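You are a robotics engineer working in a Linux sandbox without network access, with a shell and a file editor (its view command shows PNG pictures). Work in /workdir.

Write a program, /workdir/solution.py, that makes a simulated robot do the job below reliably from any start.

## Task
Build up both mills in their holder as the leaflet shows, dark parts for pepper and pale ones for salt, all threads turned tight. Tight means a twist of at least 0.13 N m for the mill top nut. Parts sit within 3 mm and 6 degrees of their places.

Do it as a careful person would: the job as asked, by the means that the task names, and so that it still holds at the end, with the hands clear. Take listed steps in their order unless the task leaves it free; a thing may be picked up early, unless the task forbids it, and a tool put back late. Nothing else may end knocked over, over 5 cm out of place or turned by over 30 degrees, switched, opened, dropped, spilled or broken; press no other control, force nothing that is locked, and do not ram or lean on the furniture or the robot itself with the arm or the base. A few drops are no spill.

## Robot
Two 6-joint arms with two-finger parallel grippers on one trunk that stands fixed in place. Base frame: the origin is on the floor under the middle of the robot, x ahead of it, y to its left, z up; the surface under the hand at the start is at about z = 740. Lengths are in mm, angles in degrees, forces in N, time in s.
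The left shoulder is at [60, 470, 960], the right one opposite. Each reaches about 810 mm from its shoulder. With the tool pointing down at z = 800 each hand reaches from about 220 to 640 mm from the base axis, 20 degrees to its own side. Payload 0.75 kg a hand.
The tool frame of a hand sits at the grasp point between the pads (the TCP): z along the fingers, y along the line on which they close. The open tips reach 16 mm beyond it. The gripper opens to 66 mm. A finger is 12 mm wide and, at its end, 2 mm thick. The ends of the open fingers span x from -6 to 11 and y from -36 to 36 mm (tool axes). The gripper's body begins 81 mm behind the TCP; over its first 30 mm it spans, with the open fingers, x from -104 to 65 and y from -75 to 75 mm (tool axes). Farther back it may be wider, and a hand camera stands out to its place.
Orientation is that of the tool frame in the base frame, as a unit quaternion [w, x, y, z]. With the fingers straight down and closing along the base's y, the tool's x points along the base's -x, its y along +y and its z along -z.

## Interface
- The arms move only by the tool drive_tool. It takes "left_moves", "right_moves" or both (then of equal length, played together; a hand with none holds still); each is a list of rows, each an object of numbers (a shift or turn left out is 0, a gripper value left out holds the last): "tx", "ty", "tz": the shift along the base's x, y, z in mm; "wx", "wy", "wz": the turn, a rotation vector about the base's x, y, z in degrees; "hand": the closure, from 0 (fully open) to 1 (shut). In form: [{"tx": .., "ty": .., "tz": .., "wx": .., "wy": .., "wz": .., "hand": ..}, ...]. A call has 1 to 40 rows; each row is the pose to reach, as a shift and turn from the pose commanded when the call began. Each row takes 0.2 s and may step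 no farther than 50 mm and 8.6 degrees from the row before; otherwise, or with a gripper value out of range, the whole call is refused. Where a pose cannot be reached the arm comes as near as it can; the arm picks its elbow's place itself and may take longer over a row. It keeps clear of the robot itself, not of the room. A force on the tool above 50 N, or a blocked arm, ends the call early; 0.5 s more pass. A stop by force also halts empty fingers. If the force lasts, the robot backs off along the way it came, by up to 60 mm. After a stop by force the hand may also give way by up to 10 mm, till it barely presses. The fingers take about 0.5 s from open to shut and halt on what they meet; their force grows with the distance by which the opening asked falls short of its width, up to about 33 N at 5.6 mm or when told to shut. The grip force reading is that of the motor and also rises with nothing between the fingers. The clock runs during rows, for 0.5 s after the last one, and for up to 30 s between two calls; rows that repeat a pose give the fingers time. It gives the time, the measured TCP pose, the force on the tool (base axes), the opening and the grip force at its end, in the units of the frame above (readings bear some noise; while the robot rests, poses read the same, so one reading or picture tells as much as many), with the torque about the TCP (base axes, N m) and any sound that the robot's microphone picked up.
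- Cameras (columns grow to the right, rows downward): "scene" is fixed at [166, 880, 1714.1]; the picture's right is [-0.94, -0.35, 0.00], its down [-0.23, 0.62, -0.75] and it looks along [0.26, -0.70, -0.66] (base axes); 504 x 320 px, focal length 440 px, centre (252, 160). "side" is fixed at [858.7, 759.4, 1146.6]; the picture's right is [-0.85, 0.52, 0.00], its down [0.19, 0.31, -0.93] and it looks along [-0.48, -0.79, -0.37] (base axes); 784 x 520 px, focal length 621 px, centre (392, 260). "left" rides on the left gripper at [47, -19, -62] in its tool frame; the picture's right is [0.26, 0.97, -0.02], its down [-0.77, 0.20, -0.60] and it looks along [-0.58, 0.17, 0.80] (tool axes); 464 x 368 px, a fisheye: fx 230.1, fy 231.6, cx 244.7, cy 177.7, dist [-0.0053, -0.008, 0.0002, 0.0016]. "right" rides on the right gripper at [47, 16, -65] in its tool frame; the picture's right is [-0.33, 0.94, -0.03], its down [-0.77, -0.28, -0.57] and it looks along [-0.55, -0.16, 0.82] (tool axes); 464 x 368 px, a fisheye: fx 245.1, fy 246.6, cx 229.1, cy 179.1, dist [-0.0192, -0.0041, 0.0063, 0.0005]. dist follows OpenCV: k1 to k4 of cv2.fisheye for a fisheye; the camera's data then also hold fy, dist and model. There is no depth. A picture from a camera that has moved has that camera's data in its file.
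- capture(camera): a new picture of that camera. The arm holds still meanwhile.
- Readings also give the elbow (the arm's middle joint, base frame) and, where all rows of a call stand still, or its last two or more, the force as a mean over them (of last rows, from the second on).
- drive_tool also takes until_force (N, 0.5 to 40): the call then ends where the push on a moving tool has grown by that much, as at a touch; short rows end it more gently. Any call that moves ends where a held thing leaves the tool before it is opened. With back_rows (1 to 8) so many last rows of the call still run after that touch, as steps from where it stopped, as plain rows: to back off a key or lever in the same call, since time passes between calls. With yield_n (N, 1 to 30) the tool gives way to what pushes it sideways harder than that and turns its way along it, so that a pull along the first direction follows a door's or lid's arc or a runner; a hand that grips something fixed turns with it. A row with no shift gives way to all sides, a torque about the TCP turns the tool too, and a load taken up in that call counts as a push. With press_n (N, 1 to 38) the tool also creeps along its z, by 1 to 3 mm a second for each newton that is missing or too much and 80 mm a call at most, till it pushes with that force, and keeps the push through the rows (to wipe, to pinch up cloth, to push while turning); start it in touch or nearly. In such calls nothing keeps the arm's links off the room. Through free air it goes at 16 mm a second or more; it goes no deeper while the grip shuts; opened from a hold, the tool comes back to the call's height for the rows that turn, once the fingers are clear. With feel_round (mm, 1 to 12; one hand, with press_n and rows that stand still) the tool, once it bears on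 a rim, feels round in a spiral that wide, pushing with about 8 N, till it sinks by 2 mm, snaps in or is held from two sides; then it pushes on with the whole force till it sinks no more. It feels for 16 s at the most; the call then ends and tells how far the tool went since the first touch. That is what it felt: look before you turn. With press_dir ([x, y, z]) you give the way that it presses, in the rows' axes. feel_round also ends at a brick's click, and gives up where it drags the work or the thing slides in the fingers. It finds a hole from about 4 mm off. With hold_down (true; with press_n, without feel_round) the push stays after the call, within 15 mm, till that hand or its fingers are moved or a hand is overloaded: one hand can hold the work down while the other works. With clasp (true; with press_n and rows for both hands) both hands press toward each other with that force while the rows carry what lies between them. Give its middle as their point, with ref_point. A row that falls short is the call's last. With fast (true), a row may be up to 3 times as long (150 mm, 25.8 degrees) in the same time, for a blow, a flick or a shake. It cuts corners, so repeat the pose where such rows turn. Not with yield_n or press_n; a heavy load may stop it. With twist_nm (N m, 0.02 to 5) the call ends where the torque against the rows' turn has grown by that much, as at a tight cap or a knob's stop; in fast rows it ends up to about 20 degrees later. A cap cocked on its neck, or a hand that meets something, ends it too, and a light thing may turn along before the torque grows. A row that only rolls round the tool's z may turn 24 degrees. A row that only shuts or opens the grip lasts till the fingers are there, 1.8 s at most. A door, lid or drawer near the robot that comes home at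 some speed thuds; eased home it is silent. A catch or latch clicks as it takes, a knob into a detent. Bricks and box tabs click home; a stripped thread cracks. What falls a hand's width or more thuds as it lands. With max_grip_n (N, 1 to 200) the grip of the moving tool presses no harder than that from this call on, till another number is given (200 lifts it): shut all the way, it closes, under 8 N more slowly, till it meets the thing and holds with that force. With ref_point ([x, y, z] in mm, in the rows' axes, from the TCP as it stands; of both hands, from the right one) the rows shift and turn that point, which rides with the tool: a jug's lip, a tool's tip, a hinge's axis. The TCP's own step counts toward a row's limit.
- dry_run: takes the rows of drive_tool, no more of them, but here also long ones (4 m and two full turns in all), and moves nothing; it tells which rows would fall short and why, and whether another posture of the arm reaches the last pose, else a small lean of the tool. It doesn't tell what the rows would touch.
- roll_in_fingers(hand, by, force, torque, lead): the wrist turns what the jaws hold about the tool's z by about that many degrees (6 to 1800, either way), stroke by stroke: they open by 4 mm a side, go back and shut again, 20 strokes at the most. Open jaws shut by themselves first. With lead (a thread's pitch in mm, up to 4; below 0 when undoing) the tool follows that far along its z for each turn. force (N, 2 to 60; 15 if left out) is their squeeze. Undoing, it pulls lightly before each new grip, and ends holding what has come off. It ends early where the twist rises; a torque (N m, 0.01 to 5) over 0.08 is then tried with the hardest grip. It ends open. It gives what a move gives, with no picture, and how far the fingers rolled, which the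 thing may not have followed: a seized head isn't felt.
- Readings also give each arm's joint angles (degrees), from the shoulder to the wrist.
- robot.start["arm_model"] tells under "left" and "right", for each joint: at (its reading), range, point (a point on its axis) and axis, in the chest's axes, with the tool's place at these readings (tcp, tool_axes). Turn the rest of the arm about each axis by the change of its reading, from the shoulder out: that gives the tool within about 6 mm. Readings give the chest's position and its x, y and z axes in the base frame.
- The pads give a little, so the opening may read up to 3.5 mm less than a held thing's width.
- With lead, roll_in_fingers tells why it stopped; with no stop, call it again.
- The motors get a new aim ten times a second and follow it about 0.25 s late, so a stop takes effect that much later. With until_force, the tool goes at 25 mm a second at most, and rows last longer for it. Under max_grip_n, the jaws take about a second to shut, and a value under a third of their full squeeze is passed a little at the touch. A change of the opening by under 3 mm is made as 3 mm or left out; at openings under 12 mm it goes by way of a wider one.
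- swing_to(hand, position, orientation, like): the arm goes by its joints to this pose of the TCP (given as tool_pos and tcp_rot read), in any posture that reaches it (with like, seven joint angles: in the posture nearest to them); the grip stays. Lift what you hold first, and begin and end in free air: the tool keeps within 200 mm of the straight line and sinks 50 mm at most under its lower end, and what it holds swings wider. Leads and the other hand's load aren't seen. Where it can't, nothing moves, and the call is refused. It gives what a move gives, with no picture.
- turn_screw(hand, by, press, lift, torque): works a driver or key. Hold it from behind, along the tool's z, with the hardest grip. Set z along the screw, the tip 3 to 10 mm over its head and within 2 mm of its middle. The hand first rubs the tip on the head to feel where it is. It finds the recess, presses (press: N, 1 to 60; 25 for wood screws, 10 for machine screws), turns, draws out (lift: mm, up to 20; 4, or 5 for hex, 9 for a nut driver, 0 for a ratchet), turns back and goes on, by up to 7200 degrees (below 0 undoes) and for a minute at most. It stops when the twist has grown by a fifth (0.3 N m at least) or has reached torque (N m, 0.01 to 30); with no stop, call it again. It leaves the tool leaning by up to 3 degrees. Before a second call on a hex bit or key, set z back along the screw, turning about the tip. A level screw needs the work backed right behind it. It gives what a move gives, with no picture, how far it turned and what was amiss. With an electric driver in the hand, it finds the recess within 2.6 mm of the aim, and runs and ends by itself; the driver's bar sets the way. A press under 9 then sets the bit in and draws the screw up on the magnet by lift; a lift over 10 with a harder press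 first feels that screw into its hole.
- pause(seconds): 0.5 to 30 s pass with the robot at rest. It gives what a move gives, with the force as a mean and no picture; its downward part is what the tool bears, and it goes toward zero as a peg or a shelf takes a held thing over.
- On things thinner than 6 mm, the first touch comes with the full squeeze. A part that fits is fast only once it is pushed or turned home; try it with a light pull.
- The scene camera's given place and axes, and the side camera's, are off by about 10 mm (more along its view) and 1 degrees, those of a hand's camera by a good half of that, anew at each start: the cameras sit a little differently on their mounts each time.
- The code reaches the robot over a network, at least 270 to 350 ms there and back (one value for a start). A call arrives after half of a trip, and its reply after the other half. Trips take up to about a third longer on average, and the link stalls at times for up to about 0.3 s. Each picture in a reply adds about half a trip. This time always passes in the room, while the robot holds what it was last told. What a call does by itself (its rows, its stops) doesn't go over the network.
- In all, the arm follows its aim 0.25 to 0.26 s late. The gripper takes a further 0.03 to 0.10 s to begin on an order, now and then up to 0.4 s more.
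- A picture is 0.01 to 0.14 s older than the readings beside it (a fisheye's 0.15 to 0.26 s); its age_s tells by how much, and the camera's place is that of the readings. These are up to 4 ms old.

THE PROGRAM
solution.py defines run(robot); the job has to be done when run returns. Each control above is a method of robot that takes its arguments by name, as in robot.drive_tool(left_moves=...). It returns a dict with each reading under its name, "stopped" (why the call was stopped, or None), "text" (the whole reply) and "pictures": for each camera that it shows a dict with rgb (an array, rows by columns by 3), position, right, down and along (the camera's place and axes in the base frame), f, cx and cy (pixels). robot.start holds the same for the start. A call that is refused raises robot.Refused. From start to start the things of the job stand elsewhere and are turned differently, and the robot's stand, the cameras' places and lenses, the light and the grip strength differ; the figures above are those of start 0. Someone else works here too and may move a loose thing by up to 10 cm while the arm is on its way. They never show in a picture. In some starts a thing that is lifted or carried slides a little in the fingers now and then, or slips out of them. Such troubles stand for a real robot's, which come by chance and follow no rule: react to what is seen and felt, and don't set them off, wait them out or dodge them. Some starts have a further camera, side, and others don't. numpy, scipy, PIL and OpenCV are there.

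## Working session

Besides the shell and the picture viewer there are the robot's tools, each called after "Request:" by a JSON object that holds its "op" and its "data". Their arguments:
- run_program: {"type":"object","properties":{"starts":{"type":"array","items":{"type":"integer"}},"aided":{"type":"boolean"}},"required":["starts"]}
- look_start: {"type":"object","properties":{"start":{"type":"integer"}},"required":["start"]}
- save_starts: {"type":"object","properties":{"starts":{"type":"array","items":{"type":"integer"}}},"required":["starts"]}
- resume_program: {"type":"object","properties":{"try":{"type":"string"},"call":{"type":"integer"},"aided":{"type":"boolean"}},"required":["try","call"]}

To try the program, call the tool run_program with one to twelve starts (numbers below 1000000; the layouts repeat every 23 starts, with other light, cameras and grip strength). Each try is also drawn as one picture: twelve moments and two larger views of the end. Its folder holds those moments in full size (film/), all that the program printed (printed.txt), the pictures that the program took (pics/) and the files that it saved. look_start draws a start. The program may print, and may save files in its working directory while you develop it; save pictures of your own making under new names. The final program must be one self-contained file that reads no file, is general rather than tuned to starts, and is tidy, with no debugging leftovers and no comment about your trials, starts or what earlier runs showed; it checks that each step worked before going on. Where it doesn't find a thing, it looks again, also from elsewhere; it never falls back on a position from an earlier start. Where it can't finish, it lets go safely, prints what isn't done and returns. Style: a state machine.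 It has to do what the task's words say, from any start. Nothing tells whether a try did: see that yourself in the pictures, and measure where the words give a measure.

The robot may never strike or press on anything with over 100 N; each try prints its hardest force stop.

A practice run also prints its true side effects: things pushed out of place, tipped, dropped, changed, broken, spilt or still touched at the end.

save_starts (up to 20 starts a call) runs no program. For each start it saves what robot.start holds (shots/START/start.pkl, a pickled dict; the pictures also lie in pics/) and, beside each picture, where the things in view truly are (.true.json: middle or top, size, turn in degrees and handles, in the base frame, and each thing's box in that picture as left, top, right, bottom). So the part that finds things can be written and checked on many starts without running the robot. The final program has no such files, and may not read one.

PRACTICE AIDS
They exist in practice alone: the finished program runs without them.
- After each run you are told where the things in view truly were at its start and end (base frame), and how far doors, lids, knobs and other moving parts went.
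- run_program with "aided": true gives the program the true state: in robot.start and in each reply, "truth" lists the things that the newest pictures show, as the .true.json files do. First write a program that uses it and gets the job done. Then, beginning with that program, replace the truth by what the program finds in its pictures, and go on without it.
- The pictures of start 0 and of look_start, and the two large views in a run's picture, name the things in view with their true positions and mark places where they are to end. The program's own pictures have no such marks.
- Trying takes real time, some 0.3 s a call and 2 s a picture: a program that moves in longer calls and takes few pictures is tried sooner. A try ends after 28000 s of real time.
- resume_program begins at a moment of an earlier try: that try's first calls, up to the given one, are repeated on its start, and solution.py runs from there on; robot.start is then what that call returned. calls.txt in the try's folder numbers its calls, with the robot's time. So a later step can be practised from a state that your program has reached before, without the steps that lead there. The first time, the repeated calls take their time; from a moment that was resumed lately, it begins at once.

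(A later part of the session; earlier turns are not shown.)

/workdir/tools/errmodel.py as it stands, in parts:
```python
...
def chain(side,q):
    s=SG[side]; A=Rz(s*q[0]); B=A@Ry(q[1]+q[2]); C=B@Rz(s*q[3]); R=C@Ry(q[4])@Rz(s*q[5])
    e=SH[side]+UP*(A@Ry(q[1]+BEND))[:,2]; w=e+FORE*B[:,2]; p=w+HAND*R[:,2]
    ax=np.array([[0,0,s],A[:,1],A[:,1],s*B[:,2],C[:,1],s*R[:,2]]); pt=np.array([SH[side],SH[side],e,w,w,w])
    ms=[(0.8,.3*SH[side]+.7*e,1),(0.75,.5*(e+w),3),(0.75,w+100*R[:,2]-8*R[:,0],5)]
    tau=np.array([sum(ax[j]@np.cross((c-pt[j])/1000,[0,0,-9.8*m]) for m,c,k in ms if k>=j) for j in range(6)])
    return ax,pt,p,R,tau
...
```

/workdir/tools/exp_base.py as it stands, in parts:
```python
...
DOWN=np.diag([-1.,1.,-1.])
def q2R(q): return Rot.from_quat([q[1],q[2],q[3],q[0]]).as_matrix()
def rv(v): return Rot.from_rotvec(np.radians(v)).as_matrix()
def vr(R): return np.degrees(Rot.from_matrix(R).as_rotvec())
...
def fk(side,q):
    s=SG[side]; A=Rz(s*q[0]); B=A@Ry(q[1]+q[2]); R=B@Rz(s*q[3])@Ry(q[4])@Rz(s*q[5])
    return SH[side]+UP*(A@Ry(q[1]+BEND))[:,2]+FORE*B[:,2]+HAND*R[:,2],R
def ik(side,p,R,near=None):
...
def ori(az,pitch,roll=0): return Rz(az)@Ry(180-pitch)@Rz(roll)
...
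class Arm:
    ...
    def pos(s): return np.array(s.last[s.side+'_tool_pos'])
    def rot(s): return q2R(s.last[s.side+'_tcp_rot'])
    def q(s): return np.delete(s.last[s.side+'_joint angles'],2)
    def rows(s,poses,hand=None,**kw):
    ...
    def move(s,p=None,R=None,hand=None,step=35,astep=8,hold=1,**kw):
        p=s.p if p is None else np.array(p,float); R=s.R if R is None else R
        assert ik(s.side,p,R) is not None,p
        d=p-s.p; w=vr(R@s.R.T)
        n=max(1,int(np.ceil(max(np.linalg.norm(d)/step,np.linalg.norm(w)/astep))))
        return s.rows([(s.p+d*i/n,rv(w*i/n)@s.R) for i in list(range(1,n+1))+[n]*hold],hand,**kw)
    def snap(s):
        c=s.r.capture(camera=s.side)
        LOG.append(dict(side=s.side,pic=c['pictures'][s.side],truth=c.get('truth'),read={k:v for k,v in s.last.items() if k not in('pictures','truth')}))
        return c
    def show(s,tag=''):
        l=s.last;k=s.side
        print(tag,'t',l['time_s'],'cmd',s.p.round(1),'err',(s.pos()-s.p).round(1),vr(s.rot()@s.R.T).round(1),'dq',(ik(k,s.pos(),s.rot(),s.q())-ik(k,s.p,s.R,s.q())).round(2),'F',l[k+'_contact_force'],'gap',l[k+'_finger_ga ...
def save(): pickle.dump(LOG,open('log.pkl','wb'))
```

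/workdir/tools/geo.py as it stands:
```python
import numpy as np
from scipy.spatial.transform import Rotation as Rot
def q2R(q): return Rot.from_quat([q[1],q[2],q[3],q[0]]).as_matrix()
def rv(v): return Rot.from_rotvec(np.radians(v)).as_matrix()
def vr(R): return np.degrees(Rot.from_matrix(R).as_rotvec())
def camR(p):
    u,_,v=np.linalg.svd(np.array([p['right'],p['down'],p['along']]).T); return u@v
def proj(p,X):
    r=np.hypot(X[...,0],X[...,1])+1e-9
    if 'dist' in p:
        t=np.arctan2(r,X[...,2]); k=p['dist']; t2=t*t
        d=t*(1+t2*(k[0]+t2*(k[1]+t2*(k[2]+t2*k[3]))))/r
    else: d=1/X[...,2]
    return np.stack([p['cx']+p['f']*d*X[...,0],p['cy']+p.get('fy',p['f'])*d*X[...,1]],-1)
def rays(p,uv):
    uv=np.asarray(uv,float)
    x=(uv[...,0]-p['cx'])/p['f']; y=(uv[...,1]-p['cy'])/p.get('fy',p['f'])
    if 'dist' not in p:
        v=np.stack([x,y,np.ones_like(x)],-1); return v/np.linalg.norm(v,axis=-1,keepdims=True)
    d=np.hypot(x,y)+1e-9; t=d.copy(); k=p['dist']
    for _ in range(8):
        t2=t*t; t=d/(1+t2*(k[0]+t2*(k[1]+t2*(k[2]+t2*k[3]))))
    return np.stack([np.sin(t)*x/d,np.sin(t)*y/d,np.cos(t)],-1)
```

```bash
cd /workdir; cat > tools/err2.py <<'E'
from errmodel import *
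for st in(2,5):
  L,Rs,cs,cnt,z0=pickle.load(open(f'runs/005_start{st}/sfm.pkl','rb'))
  for side in('right','left'):
    I=[i for i,e in enumerate(L) if e['side']==side and cnt[i]>50]
    Q=[ik(side,np.array(L[i]['read'][side+'_tool_pos']),q2R(L[i]['read'][side+'_tcp_rot'])) for i in I]
    C=[chain(side,q) for q in Q]
    y=np.array([np.r_[vr(Rs[i]@camR(L[i]['pic']).T),cs[i]+Rs[i]@camR(L[i]['pic']).T@(c[2]-L[i]['pic']['position'])-c[2]] for i,c in zip(I,C)])
    if st==2 and side=='right':
        for k in range(len(I)): print(Q[k].round(0),C[k][2].round(0),y[k].round(1))
    def cols(k,names,pos):
        ax,pt,p,R,tau=C[k]; o=[]
        tw=lambda a,o_:np.radians(np.cross(a,p-o_)) if pos else a
        if 'X' in names: o+=list(R.T)
        if 'W' in names: o+=list(np.eye(3))
        if 'G' in names: o+=[tw(e,np.array([500,0,z0])) for e in np.eye(3)]+[(p-[500,0,z0])/100]
        if 'O' in names: o+=[tw(ax[j],pt[j]) for j in(1,2,3,4)]
        if 'C' in names: o+=[tw(ax[j],pt[j])*tau[j] for j in(1,2,3,4)]
        if 'L' in names: o+=[e*(p[j]-[450,0,950][j])/100 for e in np.eye(3) for j in range(3)]
        return np.array(o).T
    print(st,side,len(I))
    for pos,names in((0,'XW'),(0,'XWO'),(0,'XWOC'),(0,'XWL'),(1,'XWG'),(1,'XWGO'),(1,'XWGOC'),(1,'XWL')):
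        A=np.array([cols(k,names,pos) for k in range(len(I))]); yy=y[:,3*pos:3*pos+3]
        x=np.linalg.lstsq(np.vstack([A.reshape(-1,A.shape[2]),np.eye(A.shape[2])*.05]),np.r_[yy.ravel(),np.zeros(A.shape[2])])[0]
        r=yy-A@x; print('  ',pos,names,r.std(0),x.round(1))
E
PYTHONPATH=tools python3 tools/err2.py
```

```text
[ 39.   8.  93. -11.  89.  24.] [ 365. -270.  998.] [ 0.4  4.6  1.6 -4.5 13.4 -2.7]
[ 40.  28.  60.  -6. 103. -34.] [ 419. -190. 1012.] [ 0.6  3.6  2.2 -3.2 10.3 -4.9]
[14. 20. 84. 11. 84. -2.] [ 459. -329.  955.] [ 1.4  2.2  1.6 -6.5  9.3 -1.9]
[42. 33. 55. -7. 76. 17.] [ 495. -104.  994.] [-0.4  2.9  2.4 -2.7  2.4 -9.1]
[ 11.  25.  71.  -2.  90. -49.] [ 510. -387.  974.] [ 1.2  2.2  2.  -9.9  8.7 -6.9]
[ 31.  24.  71. -17. 102. -14.] [ 447. -301.  999.] [ 0.7  4.5  1.7 -5.9 12.4 -6.9]
[ 18.  33.  59. -11.  81.  -1.] [ 585. -344.  979.] [ -0.    2.8   1.9 -12.7   6.8  -9.7]
[38. 33. 52. -6. 93. 20.] [ 483. -169. 1009.] [-0.1  3.6  2.2 -2.9  8.2 -7.3]
[ 48.  23.  76.   6.  87. -33.] [ 350. -125.  968.] [ 1.2  2.7  1.9 -1.7  6.9 -3.4]
[ 30.  40.  40.  -4. 113.   3.] [ 490. -239. 1007.] [ 1.1  3.7  2.3 -3.5  8.7 -6.4]
[ 26.  -3. 104.   5.  63.  16.] [ 409. -286. 1012.] [-0.4  2.2  1.5 -5.3 10.5 -2.8]
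[34. 13. 87. -3. 94. 33.] [ 373. -271.  994.] [ 1.2  4.1  1.6 -3.7 13.3 -2.4]
[26.  2. 97.  5. 96. -2.] [ 334. -316. 1017.] [ 1.5  3.3  1.7 -2.2 15.6  0.8]
[ 42.  26.  71. -10. 108. -14.] [ 384. -230.  991.] [ 0.8  4.8  1.6 -3.2 13.4 -4.4]
[ 45.  41.  52.   1. 113.  16.] [ 381. -146.  949.] [ 1.5  4.2  1.6 -2.9  9.6 -4.2]
[ 16.  30.  63.  -9. 112. -67.] [ 466. -382.  991.] [ 2.6  3.2  2.  -7.5  9.2 -6. ]
[21. 43. 39.  3. 94. 29.] [ 579. -256.  979.] [ 0.5  2.4  2.2 -8.1  4.9 -8.1]
[31. 25. 68.  6. 85. 49.] [ 465. -198.  994.] [ 0.9  2.8  2.1 -3.8  6.9 -5. ]
[  3.  12.  96.  11.  70. -52.] [ 471. -415.  953.] [ 0.4  1.4  1.6 -9.  10.  -2.6]
[26. 17. 77. -3. 74. 22.] [ 501. -265. 1012.] [-0.3  3.   1.8 -6.1  9.  -6.7]
[10. 40. 46. 13. 83. -5.] [ 617. -324.  979.] [ 0.2  2.   1.9 -7.5  3.1 -7.9]
[ 61.  27.  76. -10.  51.  34.] [361.  13. 957.] [-0.8  2.3  1.7  0.9 -2.7 -4.3]
[ 55.  12. 111.  24.  26.  -9.] [308. -57. 914.] [-0.6  0.2  0.2  0.4  1.3 -0.3]
[ 59.  29.  77. -11.  58.  22.] [371. -24. 927.] [-0.9  2.9  1.5 -1.5  0.5 -3.1]
[ 64.  36.  76. -17.  61.  45.] [336. -18. 863.] [-0.8  3.1  1.4 -3.5  0.2 -1.1]
[ 64.  18. 106. -20.  33.  49.] [303. -57. 878.] [-1.   1.7  0.9 -2.9  1.2 -0.4]
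[ 66.  30.  86. -35.  50.  67.] [360. -21. 888.] [-1.7  2.8  0.8 -4.4 -1.6 -3.5]
[ 63.  50.  43. -14.  80.  42.] [371.  36. 901.] [-0.4  4.1  2.2 -0.2 -1.3 -1.6]
[ 61.  33.  78. -19.  66.  67.] [354. -51. 878.] [-0.5  3.5  1.3 -5.   0.9 -1.7]
[ 23.   1. 104.  10.  98.  23.] [ 302. -330.  999.] [ 2.3  2.8  1.3 -3.  16.1  1.2]
2 right 30
   0 XW [0.21 0.41 0.33] [ 0.4  0.4 -4.2  1.   2.8 -2.3]
   0 XWO [0.21 0.31 0.18] [ 0.3  0.4 -4.  -0.   2.4 -1.9  0.1  0.1  1.1 -0.4]
   0 XWOC [0.2  0.26 0.14] [ 0.3  0.4 -3.9 -0.2  2.1 -1.8 -2.2 -2.2  1.4 -0.3 -0.1  1.6  0.2 -1.9]
   0 XWL [0.17 0.25 0.19] [ 0.5  0.4 -4.5  1.2  3.4 -2.   0.2  0.  -0.2 -0.1  0.3  0.5  0.3  0.2  0.4]
   1 XWG [1.55 1.82 1.14] [-0.5  1.  -5.4 -9.9 -5.  -9.3 -0.9  2.1 -1.3 -2.8]
   1 XWGO [0.92 1.31 0.95] [-0.   0.5 -4.8 -1.3 -5.8  7.   0.   1.2 -1.9 -2.5  1.   0.6  1.9 -1. ]
   1 XWGOC [0.92 1.14 0.8 ] [-0.4  0.5  1.5 -3.  -7.4 19.  -0.1  1.3 -2.  -2.6  2.6  0.8  1.9 -1.5 -0.1 -0.   1.8  2.6]
   1 XWL [1.1  1.15 1.02] [  0.2   1.   -5.3   0.6  -1.2 -11.6  -1.3   2.5   2.9  -3.2  -2.8   5.   -3.4  -0.9  -2. ]
2 left 25
   0 XW [0.21 0.19 0.14] [ 0.2  0.3 -1.   0.2  2.7 -0.4]
   0 XWO [0.19 0.16 0.11] [ 0.3  0.3 -1.2  0.5  2.3 -0.7 -0.3 -0.3  0.4  0.7]
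   0 XWOC [0.17 0.14 0.11] [ 0.3  0.3 -1.2  0.6  2.4 -0.7 -0.4 -0.4  0.4  0.7  0.  -0.1 -0.7 -0.4]
   0 XWL [0.19 0.17 0.13] [ 0.2  0.3 -1.   0.4  2.8 -0.6  0.1 -0.1  0.2  0.  -0.1 -0.1 -0.1  0.   0. ]
   1 XWG [1.23 1.13 0.92] [ 4.6 -2.  -0.1 -8.5  5.  -5.8  0.8  1.4 -0.6 -3.6]
   1 XWGO [0.73 0.83 0.52] [ 4.5 -2.3 -0.4 -2.   4.1 -9.3  0.7  1.7 -0.3 -2.6 -0.6  0.7  1.4  0.3]
   1 XWGOC [0.73 0.81 0.53] [ 4.4 -2.3  1.4 -1.8  3.4 -6.3  0.6  1.6 -0.4 -2.6 -0.7  0.3  1.3  0.2  0.   0.2  0.6  0.7]
   1 XWL [1.01 1.   0.85] [  4.8  -2.3  -0.1   0.1   2.6 -11.9  -2.5   0.5   2.3  -1.9  -3.8  -1.1  -2.5   1.2  -2.8]
5 right 31
   0 XW [0.4  1.08 0.55] [-0.5 -0.3 -0.9 -3.3  1.6  1.3]
   0 XWO [0.23 0.22 0.15] [-0.2 -0.1 -1.5 -0.1  2.3  0.3 -0.3 -0.3 -3.   2. ]
   0 XWOC [0.19 0.2  0.14] [-0.2 -0.1 -1.5 -0.3  2.3  0.4 -1.  -1.  -2.7  2.1 -0.1  0.5 -0.5 -1.2]
   0 XWL [0.27 0.29 0.41] [-0.4  0.  -0.8 -3.1  0.2  0.9 -0.1 -0.  -0.5  0.1 -0.6  0.5 -0.4 -0.2 -0.4]
   1 XWG [1.61 1.58 1.47] [ -4.5   3.9  -3.3 -12.   -7.7  -4.9  -0.2   1.8  -0.5  -2.1]
   1 XWGO [0.91 1.13 0.65] [ -5.2   4.5  -4.7 -13.    1.    8.1   0.4   0.6   0.2  -2.3   1.5  -0.4  -2.2   0.9]
   1 XWGOC [0.9  1.04 0.62] [ -5.5   4.4  -0.2 -13.9  -0.1  16.3   0.3   0.7   0.1  -2.3   2.4  -0.8  -2.1   0.5  -0.1   0.2   1.5   1.7]
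   1 XWL [1.53 1.47 1.46] [-4.7  3.9 -3.8 -4.6 -5.5 -9.  -2.7  0.8  2.8 -0.3 -1.8 -0.1 -3.5 -0.7 -2.3]
5 left 23
   0 XW [0.42 0.33 0.24] [ 0.1 -0.3  3.4 -0.8  3.3  1.6]
   0 XWO [0.13 0.23 0.08] [ 0.3 -0.2  2.4  0.   1.2  0.4  0.2  0.2  1.7  0.9]
   0 XWOC [0.13 0.22 0.08] [ 0.3 -0.2  2.5  0.1  1.4  0.4  0.8  0.8  1.7  0.9 -0.  -0.4 -0.7  0.3]
   0 XWL [0.17 0.27 0.16] [ 0.3 -0.2  2.7 -0.   3.3  0.8 -0.2 -0.4  0.1 -0.1 -0.1 -0.1 -0.3  0.1 -0.7]
   1 XWG [1.16 1.04 1.48] [ -3.2   2.2   0.8 -13.8   1.   -3.7   0.9   0.9  -0.4  -2.5]
   1 XWGO [1.03 0.81 0.68] [-3.3  2.3 -0.7 -3.5 -1.8 -1.9  0.2  0.7  0.1 -1.3  0.5 -0.2  1.8  1.5]
   1 XWGOC [0.99 0.75 0.62] [-4.3  2.2  8.1 -6.  -0.8  5.7  0.4  1.1  0.  -1.4  0.6 -1.3  1.7  1.1 -0.   0.4  4.4  2.6]
   1 XWL [1.06 1.   1.36] [-3.   2.1  1.  -8.3 -1.  -8.5 -1.8  0.7  1.1 -0.7 -2.8 -2.6 -1.5  1.3 -0.1]
```

```bash
cd /workdir; cat >> tools/exp_base.py <<'E'
def R2q(R):
    x,y,z,w=Rot.from_matrix(R).as_quat(); return [float(w),float(x),float(y),float(z)]
def swing(A,p,R):
    A.last=A.r.swing_to(hand=A.side,position=[float(v) for v in p],orientation=R2q(R)); A.p=np.array(p,float); A.R=R
    print([l for l in A.last['text'].split('\n') if not l.startswith(('left_','right_','chest','time_s'))])
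def qr(A): return ik(A.side,A.pos(),A.rot(),A.q())
E
cat tools/exp_base.py > solution.py; cat >> solution.py <<'E'
def run(robot):
    t0=time.time()
    L=Arm(robot,'left'); R=Arm(robot,'right')
    swing(L,[300,330,1000],DOWN); L.show('swing')
    swing(R,[330,-150,1000],DOWN); R.show('swing')
    A=R
    A.move([380,-40,930],ori(30,35),hold=1); A.show()
    for t in(1,3,10):
        A.last=robot.pause(seconds=t); A.show('pause')
    for i in range(2): A.move(hold=0); A.show('zero')
    q0=ik(A.side,A.p,A.R)
    seq=np.r_[np.arange(0,1.61,.2),np.arange(1.4,-1.61,-.2),np.arange(-1.4,0.01,.2)]
    sc=np.array([.4,1,-1,.6,.6,.6])
    for d in seq:
        A.rows([fk(A.side,q0+d*sc)]*2); A.snap(); print('%.1f'%d,qr(A)-q0-d*sc,A.pos(),A.last['right_contact_force'],A.last['time_s'])
    save(); print(time.time()-t0)
E
```

```text
(no output)
```

Request:
{"op": "run_program", "data": {"starts": [5]}}

```text
start 5: the program ran to its end; ended at 80 s after 74 calls; force stops 0; side effects: none; picture: runs/006_start5/film.png
truly, at the start (base frame, mm): mill holder middle [512.0, -58.0, 746.0], turned -82.0 degrees; pepper grinder shaft middle [612.0, -284.0, 818.0], turned 159.0 degrees; pepper grinder ring middle [415.0, -412.0, 747.0], turned 97.0 degrees; mill spring middle [448.0, 342.0, 745.0], turned -91.0 degrees; pepper mill body middle [561.0, 306.0, 792.0], turned -24.0 degrees; shaft guide middle [434.0, 165.0, 748.0], turned -140.0 degrees; pepper mill head middle [552.0, -393.0, 757.0], turned 127.0 degrees; salt grinder shaft middle [622.0, 142.0, 818.0], turned -30.0 degrees; salt grinder ring middle [620.0, -202.0, 739.0], turned -46.0 degrees; mill spring middle [524.0, -289.0, 753.0], turned -73.0 degrees; salt mill body middle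 [504.0, -240.0, 792.0], turned 28.0 degrees; shaft guide middle [635.0, 259.0, 748.0], turned -159.0 degrees; salt mill head middle [561.0, 173.0, 757.0], turned 160.0 degrees; mill top nut middle [564.0, 237.0, 749.0], turned -170.0 degrees; mill top nut middle [434.0, -246.0, 749.0], turned 71.0 degrees; parts board middle [542.0, 208.0, 742.0], turned -88.0 degrees
truly, at the end (base frame, mm): mill holder middle [512.0, -58.0, 746.0], turned -82.0 degrees; pepper grinder shaft middle [612.0, -284.0, 818.0], turned 159.0 degrees; pepper grinder ring middle [415.0, -412.0, 747.0], turned 97.0 degrees; mill spring middle [448.0, 342.0, 745.0], turned -91.0 degrees; pepper mill body middle [561.0, 306.0, 792.0], turned -24.0 degrees; shaft guide middle [434.0, 165.0, 748.0], turned -140.0 degrees; pepper mill head middle [552.0, -393.0, 757.0], turned 127.0 degrees; salt grinder shaft middle [622.0, 142.0, 818.0], turned -30.0 degrees; salt grinder ring middle [620.0, -202.0, 739.0], turned -46.0 degrees; mill spring middle [524.0, -289.0, 753.0], turned -73.0 degrees; salt mill body middle [504.0, -240.0, 792.0], turned 28.0 degrees; shaft guide middle [635.0, 259.0, 748.0], turned -159.0 degrees; salt mill head middle [561.0, 173.0, 757.0], turned 160.0 degrees; mill top nut middle [564.0, 237.0, 749.0], turned -170.0 degrees; mill top nut middle [434.0, -246.0, 749.0], turned 71.0 degrees; parts board middle [542.0, 208.0, 742.0], turned -88.0 degrees
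.8] [-1.3, -3.0, 3.2] 30.2
0.8 [-0.14  0.27  0.3   0.08  0.3  -0.32] [378.3 -39.5 921.8] [-1.8, -3.8, 2.7] 31.9
1.0 [-0.05  0.19  0.56 -0.02  0.04 -0.22] [376.8 -38.4 920.4] [-1.9, -2.7, 2.7] 33.6
1.2 [-0.14  0.17  0.76  0.04 -0.27 -0.37] [376.6 -37.9 918.8] [-2.6, -5.3, 2.4] 35.3
1.4 [-0.22  0.36  0.55  0.44  0.21 -0.45] [376.3 -37.9 916.6] [-4.1, -8.4, 0.9] 37.0
1.6 [ 0.01  0.28  0.66 -0.12  0.22  0.01] [374.9 -36.6 916.2] [-3.4, -6.5, 1.8] 38.7
1.4 [ 0.09  0.48  0.46 -0.    0.34  0.13] [374.9 -36.6 916.2] [-3.9, -5.5, 0.2] 40.4
1.2 [0.11 0.67 0.27 0.2  0.43 0.02] [375.2 -36.8 916.3] [-3.3, -4.9, 0.4] 42.0
1.0 [ 0.22  0.9   0.07 -0.07  0.41  0.44] [375.7 -36.4 916.5] [3.0, 4.3, 2.7] 43.7
0.8 [ 0.17  1.02  0.47  0.21 -0.03 -0.05] [375.1 -37.9 914. ] [3.6, 7.6, -0.1] 45.5
0.6 [0.19 1.25 0.21 0.25 0.21 0.15] [375.8 -38.4 914. ] [2.6, 2.7, -2.0] 47.2
0.4 [ 0.14  1.5  -0.01  0.48  0.23 -0.03] [376.7 -38.7 913.7] [4.4, 8.0, -1.7] 48.9
0.2 [ 0.04  1.61  0.45  0.38 -0.21 -0.1 ] [376.9 -40.9 911.3] [6.8, 11.6, -3.5] 50.6
0.0 [ 0.05  1.79  0.29  0.53 -0.15 -0.06] [377.3 -41.3 911.2] [5.9, 10.5, -3.8] 52.3
-0.2 [ 0.11  1.88  0.09  0.51  0.13 -0.29] [377.7 -41.9 912.2] [4.5, 7.7, -4.1] 53.9
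-0.4 [0.18 1.84 0.01 0.34 0.27 0.1 ] [378.1 -42.6 913.9] [5.8, 9.8, -4.0] 55.6
-0.6 [ 0.18  1.88 -0.06  0.54  0.33 -0.05] [378.3 -43.3 914.5] [6.6, 12.1, -4.3] 57.3
-0.8 [ 0.23  1.81  0.31 -0.16  0.03  0.11] [378.7 -44.9 914.7] [4.9, 9.3, -4.7] 59.1
-1.0 [ 0.2   2.01  0.06  0.46  0.19 -0.1 ] [378.8 -45.2 914.5] [3.8, 9.3, -4.4] 60.8
-1.2 [ 0.08  1.9   0.19  0.26 -0.11 -0.04] [380.2 -46.4 916.1] [5.6, 7.4, -4.4] 62.5
-1.4 [ 0.05  2.04 -0.14  0.7   0.27 -0.44] [380.7 -47.  916.9] [4.2, 8.5, -4.6] 64.2
-1.6 [ 0.11  1.93  0.03  0.19 -0.01  0.15] [381.3 -47.7 918.4] [6.6, 10.4, -2.9] 65.8
-1.4 [ 0.07  1.76  0.17 -0.07  0.02  0.25] [381.3 -47.8 918.4] [5.2, 7.2, -3.0] 67.5
-1.2 [-0.04  1.56  0.36 -0.12 -0.11 -0.07] [381.4 -47.8 918.5] [4.7, 7.3, -2.1] 69.2
-1.0 [-0.13  1.35  0.46  0.47  0.16 -0.5 ] [380.4 -48.3 918.1] [-2.2, -3.8, -4.4] 70.9
-0.8 [-0.18  1.1   0.58  0.45  0.09 -0.57] [380.2 -47.8 918.9] [-1.5, -3.2, -2.9] 72.6
-0.6 [-0.19  0.94  0.73  0.12 -0.11 -0.23] [380.2 -47.1 919.1] [-1.0, -0.2, -0.8] 74.3
-0.4 [-0.26  0.73  0.71  0.57 -0.05 -0.54] [379.6 -46.3 919.9] [-3.5, -7.3, -1.8] 76.0
-0.2 [-0.08  0.55  0.81  0.17 -0.04 -0.26] [378.4 -45.  920.4] [-4.2, -6.1, -0.9] 77.7
-0.0 [-0.04  0.35  1.03 -0.2  -0.18 -0.08] [377.9 -44.5 920.5] [-3.8, -7.4, 0.5] 79.4
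55.19636559486389
```

```bash
cd /workdir; head -16 runs/006_start5/printed.txt
```

```text
[]
swing t 2.0 cmd [ 300.  330. 1000.] err [-0.3 -0.3 -5.3] [ 0.6  1.1 -0.3] dq [ 0.03  1.06  0.03  0.08  0.19 -0.33] F [8.3, -4.9, 2.2] gap 66.0 0.1 
[]
swing t 3.2 cmd [ 330. -150. 1000.] err [-0.5 -1.2 -2. ] [-0.3  0.3 -0.3] dq [-0.07  0.14  0.19  0.04  0.16  0.26] F [1.3, 1.6, 3.4] gap 66.0 0.2 
 t 5.5 cmd [380. -40. 930.] err [-0.5 -0.1 -3.1] [-0.8  0.5 -0.3] dq [ 0.1   0.56 -0.59  0.38  1.   -0.21] F [1.0, 0.4, 4.2] gap 66.0 0.0 
pause t 7.3 cmd [380. -40. 930.] err [-0.5 -0.1 -3.1] [-0.8  0.5 -0.3] dq [ 0.1   0.56 -0.59  0.38  1.   -0.21] F [0.5, 0.6, 4.3] gap 66.0 0.1 
pause t 11.1 cmd [380. -40. 930.] err [-0.5 -0.1 -3.1] [-0.8  0.5 -0.3] dq [ 0.1   0.56 -0.59  0.38  1.   -0.21] F [0.9, 0.9, 4.1] gap 66.0 0.0 
pause t 21.9 cmd [380. -40. 930.] err [-0.5 -0.2 -3.1] [-0.8  0.5 -0.3] dq [ 0.1   0.55 -0.57  0.38  0.99 -0.21] F [0.1, 1.5, 3.2] gap 66.0 0.1 
zero t 22.9 cmd [380. -40. 930.] err [-0.5 -0.2 -3.1] [-0.8  0.5 -0.3] dq [ 0.1   0.55 -0.57  0.38  0.99 -0.21] F [0.1, 0.9, 3.6] gap 66.0 0.1 
zero t 23.9 cmd [380. -40. 930.] err [-0.5 -0.2 -3.1] [-0.8  0.5 -0.3] dq [ 0.1   0.55 -0.57  0.38  0.99 -0.21] F [-0.3, 1.5, 4.3] gap 66.0 0.1 
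0.0 [ 0.1   0.55 -0.57  0.38  0.99 -0.21] [379.5 -40.2 926.9] [0.3, 0.2, 4.8] 25.2
0.2 [ 0.03  0.47 -0.35  0.12  0.77 -0.06] [379.6 -40.  925.9] [-0.1, 0.8, 3.2] 26.9
0.4 [-0.    0.45 -0.13  0.35  0.61 -0.06] [378.5 -39.6 923.8] [-2.4, -2.9, 2.2] 28.5
0.6 [-0.08  0.46  0.11  0.21  0.41 -0.22] [378.4 -39.6 921.8] [-1.3, -3.0, 3.2] 30.2
0.8 [-0.14  0.27  0.3   0.08  0.3  -0.32] [378.3 -39.5 921.8] [-1.8, -3.8, 2.7] 31.9
1.0 [-0.05  0.19  0.56 -0.02  0.04 -0.22] [376.8 -38.4 920.4] [-1.9, -2.7, 2.7] 33.6
```

```bash
cd /workdir; cat > tools/klt.py <<'E'
import sys; sys.path.insert(0,'/workdir/tools')
from exp_base import *
from geo import camR,proj,rays
import cv2
from scipy.optimize import least_squares
L=[e for e in pickle.load(open(sys.argv[1]+'/log.pkl','rb')) if 'pic' in e]
G=[cv2.cvtColor(e['pic']['rgb'],cv2.COLOR_RGB2GRAY) for e in L]
p0=cv2.goodFeaturesToTrack(G[0],300,0.01,6)
U=np.array([cv2.calcOpticalFlowPyrLK(G[0],g,p0,None,winSize=(13,13))[0][:,0] for g in G])+.5
mv=np.linalg.norm(U-U[0],axis=2).max(0); U=U[:,(mv>2)&(mv<25)]
pic=L[0]['pic']; v0=rays(pic,U[0])
R0=np.array([camR(e['pic']) for e in L]); c0=np.array([e['pic']['position'] for e in L])
def pred(Rs,cs,inv):
    X=(v0@Rs[0].T)[None]+(cs[0]-cs)[:,None]*inv[None,:,None]/300
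    return proj(pic,X@Rs)
def poses(x): return rv(x[3:6])@R0@rv(x[:3]),c0
f=least_squares(lambda x:np.r_[(pred(*poses(x),x[6:])-U).ravel(),x[:6]/5],np.r_[np.zeros(6),np.ones(len(v0))],loss='soft_l1',f_scale=.2,max_nfev=20)
r=pred(*poses(f.x),f.x[6:])-U
good=np.sqrt(((r-np.median(r,1,keepdims=True))**2).mean((0,2)))<.25
print(len(v0),good.sum(),f.x[:6],np.percentile(300/f.x[6:][good],[5,50,90]))
Rs,cs=poses(f.x)
for i in range(1,len(L)):
    g=least_squares(lambda y:(pred(np.array([Rs[0],rv(y[:3])@Rs[i]]),np.array([cs[0],cs[i]+y[3:]]),f.x[6:])[1]-U[i])[good].ravel(),np.zeros(6),loss='soft_l1',f_scale=.1)
    print(i,'read',vr(R0[i]@R0[0].T),c0[i]-c0[0],'extra',g.x,np.median(r[i][good],0),np.delete(L[i]['read']['right_joint angles'],2))
E
python3 tools/klt.py runs/006_start5
```

```text
232 98 [-1.47  0.9  -2.55 -3.39  0.58  2.4 ] [274.66 460.   532.72]
1 read [-0.01  0.01 -0.07] [ 0.2  0.4 -1.2] extra [ 0.02 -0.02  0.01 -0.07 -0.08  0.1 ] [-0.01  0.13] [ 59.4  21.2  93.8 -27.6  37.8  47.5]
2 read [ 0.08  0.44 -0.27] [-0.5  0.8 -2.7] extra [-0.    0.02 -0.01 -0.29  0.26  0.14] [ 0.14 -0.04] [ 59.5  21.4  93.8 -27.1  37.8  47.6]
3 read [-0.11  0.57 -0.23] [-0.8  1.  -4.6] extra [ 0.01 -0.    0.03 -0.2  -0.24  0.11] [-0.01  0.01] [ 59.5  21.6  93.8 -27.1  37.8  47.6]
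4 read [-0.11  0.57 -0.23] [-0.8  1.  -4.6] extra [ 0.01 -0.01  0.01 -0.22 -0.06  0.15] [0.03 0.08] [ 59.5  21.6  93.8 -27.1  37.8  47.6]
5 read [-0.06  0.64 -0.26] [-2.4  2.2 -5.8] extra [ 0.02  0.01  0.03  0.11 -0.26  0.18] [-0.01  0.09] [ 59.7  21.8  93.8 -27.2  37.8  47.9]
6 read [ 0.01  0.86 -0.24] [-2.5  2.7 -7.1] extra [ 0.01 -0.02  0.03 -0.12 -0.33 -0.16] [-0.06 -0.03] [ 59.7  22.   93.9 -27.   37.6  47.9]
7 read [-0.27  1.3  -0.66] [-3.   3.7 -8.7] extra [ 0.02  0.01 -0.02 -0.07 -0.17  0.1 ] [-0.14 -0.02] [ 59.7  22.4  93.4 -26.6  38.2  48. ]
8 read [-0.25  1.29 -0.73] [-4.2  4.7 -9.2] extra [ 0.03 -0.01  0.03 -0.13 -0.26 -0.02] [0.03 0.04] [ 60.   22.4  93.4 -26.9  38.2  48.4]
9 read [-0.25  1.29 -0.73] [-4.2  4.7 -9.2] extra [ 0.03 -0.02  0.03 -0.12 -0.21 -0.03] [0.03 0.04] [ 60.   22.4  93.4 -26.9  38.2  48.4]
10 read [-0.37  1.24 -0.56] [-3.7  4.5 -9.1] extra [ 0.03 -0.03 -0.   -0.31 -0.2  -0.14] [-0.07 -0.01] [ 60.   22.4  93.4 -26.9  38.2  48.2]
11 read [-0.2   1.01 -0.51] [-3.6  4.7 -9.2] extra [ 0.03 -0.01  0.    0.01 -0.19  0.01] [-0.07  0.04] [ 60.   22.4  93.4 -27.1  38.   48.4]
12 read [-0.47  1.05 -0.14] [ -3.8   2.7 -11.6] extra [ 0.04  0.02  0.04 -0.05 -0.35 -0.12] [ 0.05 -0.14] [ 59.9  22.4  93.9 -27.1  37.6  48. ]
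13 read [-0.47  1.08 -0.23] [ -3.3   2.7 -11.7] extra [ 0.03 -0.    0.04  0.12 -0.5   0.  ] [-0.1   0.03] [ 59.8  22.4  94.  -27.1  37.6  48. ]
14 read [-0.55  1.02 -0.18] [ -2.4   1.8 -11.6] extra [-0.04  0.03 -0.04  0.01  0.45  0.14] [ 0.06 -0.02] [ 59.7  22.4  93.9 -27.1  37.6  47.8]
15 read [-0.8   0.96  0.17] [ -2.1  -0.1 -14.2] extra [ 0.01  0.04  0.02  0.16 -0.55 -0.1 ] [-0.18 -0.21] [ 59.5  22.4  94.5 -27.3  37.1  47.5]
16 read [-0.81  0.95  0.13] [ -1.4  -0.8 -14.3] extra [ 0.02  0.05  0.05  0.09 -0.52 -0.02] [-0.04 -0.2 ] [ 59.4  22.4  94.5 -27.3  37.1  47.5]
17 read [-1.05  0.66  0.43] [ -1.2  -2.  -13.6] extra [ 0.01  0.02  0.03  0.02 -0.15  0.17] [0.05 0.02] [ 59.4  22.2  94.7 -27.6  37.1  47.2]
18 read [-0.94  0.58  0.39] [ -1.1  -2.5 -12. ] extra [ 0.02  0.03  0.05  0.2  -0.31  0.  ] [ 0.02 -0.07] [ 59.4  22.   94.7 -27.6  37.1  47.2]
19 read [-0.97  0.53  0.43] [ -0.8  -3.1 -11.4] extra [-0.    0.02  0.    0.07  0.07  0.06] [ 0.04 -0.05] [ 59.3  21.9  94.8 -27.5  37.1  47.1]
20 read [-1.09  0.16  0.96] [  0.   -5.8 -11.8] extra [-0.01  0.    0.07 -0.03 -0.34  0.08] [0.08 0.02] [ 59.2  21.5  95.5 -28.2  36.6  46.9]
21 read [-1.09  0.16  0.96] [  0.   -5.8 -11.8] extra [ 0.02  0.04  0.03 -0.11 -0.29  0.2 ] [ 0.02 -0.08] [ 59.1  21.5  95.5 -27.9  36.6  46.7]
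22 read [-1.02 -0.09  1.02] [  0.9  -7.2 -10.7] extra [ 0.02  0.03  0.06  0.21 -0.62  0.08] [-0.07 -0.04] [ 59.   21.3  95.7 -28.1  36.3  46.7]
23 read [-1.07 -0.18  1.08] [  1.6  -7.9 -10.3] extra [ 0.05  0.02  0.11  0.16 -0.81  0.05] [ 0.06 -0.01] [ 58.9  21.2  95.7 -28.1  36.4  46.5]
24 read [-0.97 -0.49  1.11] [ 2.1 -8.7 -8.8] extra [ 0.    0.07  0.04  0.06 -0.18  0.29] [ 0.09 -0.1 ] [ 58.8  20.9  95.9 -28.4  36.2  46.6]
25 read [-0.97 -0.49  1.11] [ 2.1 -8.7 -8.8] extra [ 0.01  0.07  0.05  0.03 -0.19  0.37] [ 0.12 -0.07] [ 58.8  20.9  95.9 -28.4  36.2  46.6]
26 read [-0.99 -0.52  1.12] [ 2.2 -8.7 -8.8] extra [ 0.04  0.06  0.1   0.18 -0.73  0.09] [ 0.05 -0.16] [ 58.8  20.9  95.9 -28.5  36.2  46.6]
27 read [-1.06  0.02  0.87] [ 1.1 -8.7 -8.6] extra [ 0.03  0.05  0.05  0.33 -0.43  0.26] [-0.02  0.02] [ 58.8  20.9  95.8 -27.9  36.6  46.3]
28 read [-0.97 -0.11  0.77] [ 1.3 -8.  -8. ] extra [ 0.01  0.05  0.04 -0.06 -0.16  0.5 ] [0.08 0.05] [ 58.9  20.9  95.6 -28.   36.7  46.6]
29 read [-0.76 -0.1   0.69] [ 1.  -7.4 -7.9] extra [ 0.01  0.04  0.01 -0.02  0.13  0.46] [0.11 0.07] [ 58.9  20.9  95.6 -28.   36.6  46.9]
30 read [-0.54  0.19  0.48] [ 0.6 -6.5 -6.7] extra [-0.02  0.03  0.03  0.08 -0.09  0.29] [ 0.03 -0.01] [ 58.9  20.9  95.4 -27.5  36.8  46.7]
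31 read [-0.48  0.1   0.47] [-0.8 -5.2 -6.6] extra [-0.    0.02  0.   -0.06  0.07  0.43] [0.04 0.11] [ 59.2  20.9  95.4 -27.8  36.9  47.2]
32 read [-0.45  0.03  0.43] [-1.5 -4.6 -6.7] extra [ 0.04  0.03  0.04  0.15 -0.19  0.6 ] [0.05 0.25] [ 59.3  20.9  95.4 -28.   36.9  47.5]
```

```bash
cd /workdir; cat tools/exp_base.py > solution.py; cat >> solution.py <<'E'
def run(robot):
    t0=time.time()
    L=Arm(robot,'left'); R=Arm(robot,'right')
    swing(L,[300,330,1000],DOWN)
    swing(R,[330,-150,1000],DOWN)
    A=R
    A.move([380,-40,930],ori(30,35),hold=1)
    q0=ik(A.side,A.p,A.R); out=[]
    for j,amp,st in((0,.5,.04),(1,1.4,.08),(2,1.4,.08),(3,.8,.06),(4,.8,.06),(5,.8,.08)):
        for d in np.r_[np.arange(0,amp,st),np.arange(amp,-amp,-st),np.arange(-amp,0.001,st)]:
            q=q0.copy(); q[j]+=d
            A.rows([fk(A.side,q)]); out.append((j,q,qr(A),A.q(),A.pos(),A.last['right_contact_force'],A.last['right_moment']))
    pickle.dump(out,open('out.pkl','wb')); print(time.time()-t0,len(out))
E
```

```text
(no output)
```

Request:
{"op": "run_program", "data": {"starts": [5]}}

```text
start 5: the program ran to its end; ended at 357 s after 347 calls; force stops 0; side effects: none; picture: runs/007_start5/film.png
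truly, at the start (base frame, mm): mill holder middle [512.0, -58.0, 746.0], turned -82.0 degrees; pepper grinder shaft middle [612.0, -284.0, 818.0], turned 159.0 degrees; pepper grinder ring middle [415.0, -412.0, 747.0], turned 97.0 degrees; mill spring middle [448.0, 342.0, 745.0], turned -91.0 degrees; pepper mill body middle [561.0, 306.0, 792.0], turned -24.0 degrees; shaft guide middle [434.0, 165.0, 748.0], turned -140.0 degrees; pepper mill head middle [552.0, -393.0, 757.0], turned 127.0 degrees; salt grinder shaft middle [622.0, 142.0, 818.0], turned -30.0 degrees; salt grinder ring middle [620.0, -202.0, 739.0], turned -46.0 degrees; mill spring middle [524.0, -289.0, 753.0], turned -73.0 degrees; salt mill body middle [504.0, -240.0, 792.0], turned 28.0 degrees; shaft guide middle [635.0, 259.0, 748.0], turned -159.0 degrees; salt mill head middle [561.0, 173.0, 757.0], turned 160.0 degrees; mill top nut middle [564.0, 237.0, 749.0], turned -170.0 degrees; mill top nut middle [434.0, -246.0, 749.0], turned 71.0 degrees; parts board middle [542.0, 208.0, 742.0], turned -88.0 degrees
truly, at the end (base frame, mm): mill holder middle [512.0, -58.0, 746.0], turned -82.0 degrees; pepper grinder shaft middle [612.0, -284.0, 818.0], turned 159.0 degrees; pepper grinder ring middle [415.0, -412.0, 747.0], turned 97.0 degrees; mill spring middle [448.0, 342.0, 745.0], turned -91.0 degrees; pepper mill body middle [561.0, 306.0, 792.0], turned -24.0 degrees; shaft guide middle [434.0, 165.0, 748.0], turned -140.0 degrees; pepper mill head middle [552.0, -393.0, 757.0], turned 127.0 degrees; salt grinder shaft middle [622.0, 142.0, 818.0], turned -30.0 degrees; salt grinder ring middle [620.0, -202.0, 739.0], turned -46.0 degrees; mill spring middle [524.0, -289.0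, 753.0], turned -73.0 degrees; salt mill body middle [504.0, -240.0, 792.0], turned 28.0 degrees; shaft guide middle [635.0, 259.0, 748.0], turned -159.0 degrees; salt mill head middle [561.0, 173.0, 757.0], turned 160.0 degrees; mill top nut middle [564.0, 237.0, 749.0], turned -170.0 degrees; mill top nut middle [434.0, -246.0, 749.0], turned 71.0 degrees; parts board middle [542.0, 208.0, 742.0], turned -88.0 degrees
[]
[]
176.757426738739 344
```

```bash
cd /workdir; cat > tools/plot.py <<'E'
import cv2,numpy as np
COL=[(0,0,220),(0,150,0),(220,0,0),(0,140,200),(200,0,200),(0,0,0),(150,150,0)]
def panel(series,w=1500,h=240,title='',x=None,lim=None):
    im=np.full((h,w,3),255,np.uint8); S=np.array(series,float); lo,hi=lim or (np.nanmin(S),np.nanmax(S)); hi+=1e-9
    x=np.arange(S.shape[1]) if x is None else np.array(x)
    X=50+(x-x.min())/(np.ptp(x))*(w-60); Y=lambda v:h-10-(v-lo)/(hi-lo)*(h-20)
    st=10**np.floor(np.log10((hi-lo)/2)); st*=5 if (hi-lo)/st>16 else 2 if (hi-lo)/st>8 else 1
    for v in np.arange(np.ceil(lo/st),np.floor(hi/st)+1)*st:
        cv2.line(im,(45,int(Y(v))),(w,int(Y(v))),(220,220,220)); cv2.putText(im,'%g'%round(v,4),(0,int(Y(v))+4),0,.4,(0,0,0))
    for s,c in zip(S,COL):
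        P=np.c_[X,Y(s)].astype(np.int32); cv2.polylines(im,[P],False,c,1,cv2.LINE_AA)
        for p in P: cv2.circle(im,tuple(map(int,p)),1,c,-1)
    cv2.putText(im,title,(60,14),0,.5,(0,0,0)); return im
E
python3 - <<'E'
import sys,glob; sys.path.insert(0,'tools')
from exp_base import *
from plot import *
o=pickle.load(open(sorted(glob.glob('runs/*/out.pkl'))[-1],'rb'))
J,QC,Q,QJ,P,F,M=map(np.array,zip(*o)); q0=QC[0]
ims=[]
for j in range(6):
    m=J==j
    ims.append(np.hstack([panel([QC[m,j]-q0[j],Q[m,j]-q0[j],QJ[m,j]-q0[j]],750,220,f'j{j} cmd, from pose, joint reading'),panel((P[m]-P[m][0]).T,750,220,'xyz')]))
cv2.imwrite('view/a.png',np.vstack(ims))
E
```

```text
(no output)
```

View /workdir/view/a.png

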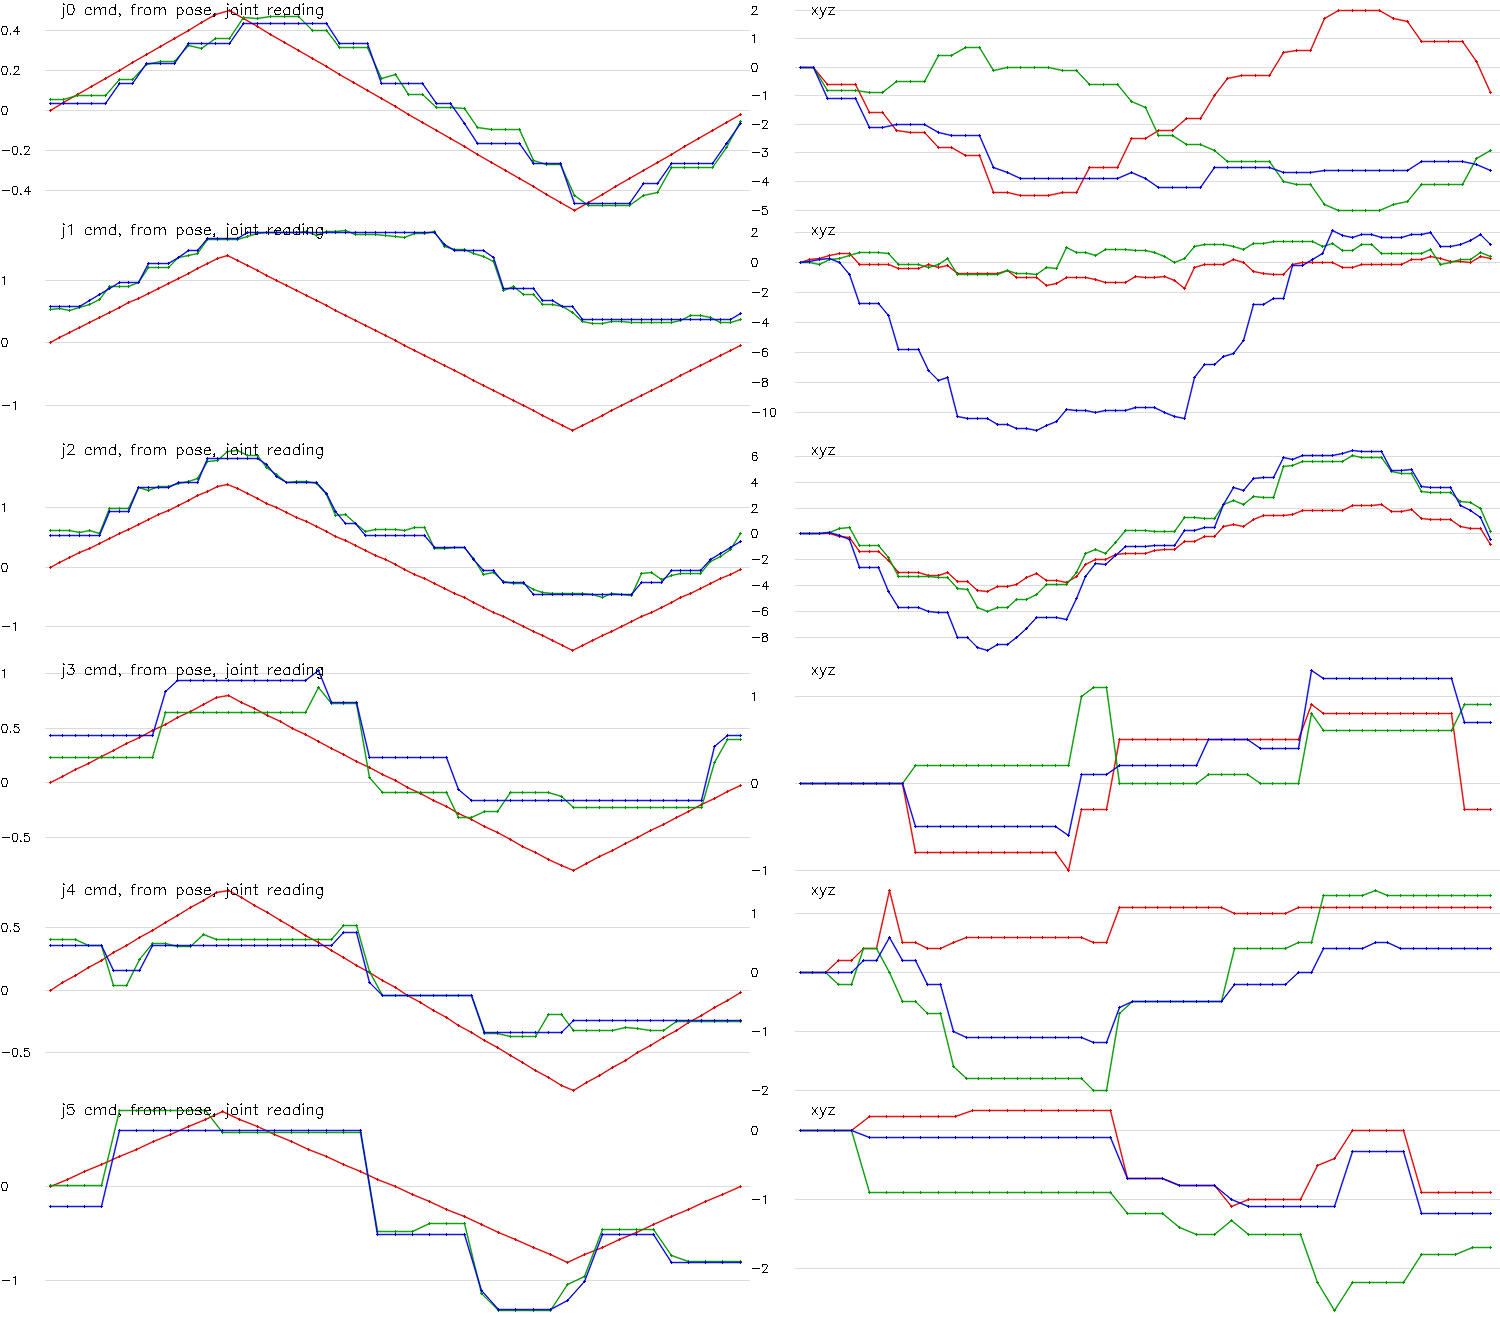

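```bash
cd /workdir; cat tools/exp_base.py > solution.py; cat >> solution.py <<'E'
def run(robot):
    t0=time.time()
    L=Arm(robot,'left'); R=Arm(robot,'right')
    swing(L,[300,330,1000],DOWN)
    swing(R,[330,-150,1000],DOWN)
    A=R; p=np.array([380,-40,930.]); Q=ori(30,35); Z=np.array([0,0,1.])
    A.move(p,Q,hold=1); out=[]
    def rec(j): out.append((j,ik(A.side,A.p,A.R),qr(A),A.q(),A.pos()-A.p,A.last['right_contact_force'],A.last['time_s']))
    for i in range(30): A.rows([(p+25*Z,Q),(p+25*Z,Q),(p+12*Z,Q),(p,Q),(p,Q)]); rec(0)
    for i in range(25): A.rows([(p,Q)]*2); rec(1)
    for i in range(30): A.rows([(p+.01*Z,Q),(p,Q)]); rec(2)
    for i in range(25): A.rows([(p+25*Z,Q),(p+25*Z,Q)]+[(p+h*Z,Q) for h in(12,6,4,3,2,1.5,1,.6,.3,.1,0)]); rec(3)
    for i in range(20):
        A.rows([(p+25*Z,Q)]); A.rows([(p,Q)],until_force=40); rec(4)
    for i in range(40): A.rows([(p-i*Z,Q)]); rec(5)
    pickle.dump(out,open('out.pkl','wb')); print(time.time()-t0,len(out))
E
cat > tools/pl2.py <<'E'
import sys,glob; sys.path.insert(0,'tools')
from exp_base import *
from plot import *
o=pickle.load(open(sys.argv[1],'rb'))
J,QC,Q,QJ,P,F,M=map(np.array,zip(*o))
ims=[]
for j in np.unique(J):
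    m=J==j
    ims.append(np.hstack([panel((QJ[m]-QC[m]).T,750,220,f'test {j} joint err'),panel((P[m]-P[m].mean(0)).T,750,220,'xyz')]))
    print(j,P[m].mean(0),P[m].std(0),(QJ[m]-QC[m]).std(0))
cv2.imwrite('view/a.png',np.vstack(ims))
E
```

```text
(no output)
```

Request:
{"op": "run_program", "data": {"starts": [5]}}

```text
start 5: the program ran to its end; ended at 311 s after 193 calls; force stops 0; side effects: none; picture: runs/008_start5/film.png
truly, at the start (base frame, mm): mill holder middle [512.0, -58.0, 746.0], turned -82.0 degrees; pepper grinder shaft middle [612.0, -284.0, 818.0], turned 159.0 degrees; pepper grinder ring middle [415.0, -412.0, 747.0], turned 97.0 degrees; mill spring middle [448.0, 342.0, 745.0], turned -91.0 degrees; pepper mill body middle [561.0, 306.0, 792.0], turned -24.0 degrees; shaft guide middle [434.0, 165.0, 748.0], turned -140.0 degrees; pepper mill head middle [552.0, -393.0, 757.0], turned 127.0 degrees; salt grinder shaft middle [622.0, 142.0, 818.0], turned -30.0 degrees; salt grinder ring middle [620.0, -202.0, 739.0], turned -46.0 degrees; mill spring middle [524.0, -289.0, 753.0], turned -73.0 degrees; salt mill body middle [504.0, -240.0, 792.0], turned 28.0 degrees; shaft guide middle [635.0, 259.0, 748.0], turned -159.0 degrees; salt mill head middle [561.0, 173.0, 757.0], turned 160.0 degrees; mill top nut middle [564.0, 237.0, 749.0], turned -170.0 degrees; mill top nut middle [434.0, -246.0, 749.0], turned 71.0 degrees; parts board middle [542.0, 208.0, 742.0], turned -88.0 degrees
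truly, at the end (base frame, mm): mill holder middle [512.0, -58.0, 746.0], turned -82.0 degrees; pepper grinder shaft middle [612.0, -284.0, 818.0], turned 159.0 degrees; pepper grinder ring middle [415.0, -412.0, 747.0], turned 97.0 degrees; mill spring middle [448.0, 342.0, 745.0], turned -91.0 degrees; pepper mill body middle [561.0, 306.0, 792.0], turned -24.0 degrees; shaft guide middle [434.0, 165.0, 748.0], turned -140.0 degrees; pepper mill head middle [552.0, -393.0, 757.0], turned 127.0 degrees; salt grinder shaft middle [622.0, 142.0, 818.0], turned -30.0 degrees; salt grinder ring middle [620.0, -202.0, 739.0], turned -46.0 degrees; mill spring middle [524.0, -289.0, 753.0], turned -73.0 degrees; salt mill body middle [504.0, -240.0, 792.0], turned 28.0 degrees; shaft guide middle [635.0, 259.0, 748.0], turned -159.0 degrees; salt mill head middle [561.0, 173.0, 757.0], turned 160.0 degrees; mill top nut middle [564.0, 237.0, 749.0], turned -170.0 degrees; mill top nut middle [434.0, -246.0, 749.0], turned 71.0 degrees; parts board middle [542.0, 208.0, 742.0], turned -88.0 degrees
[]
[]
149.45027780532837 170
```

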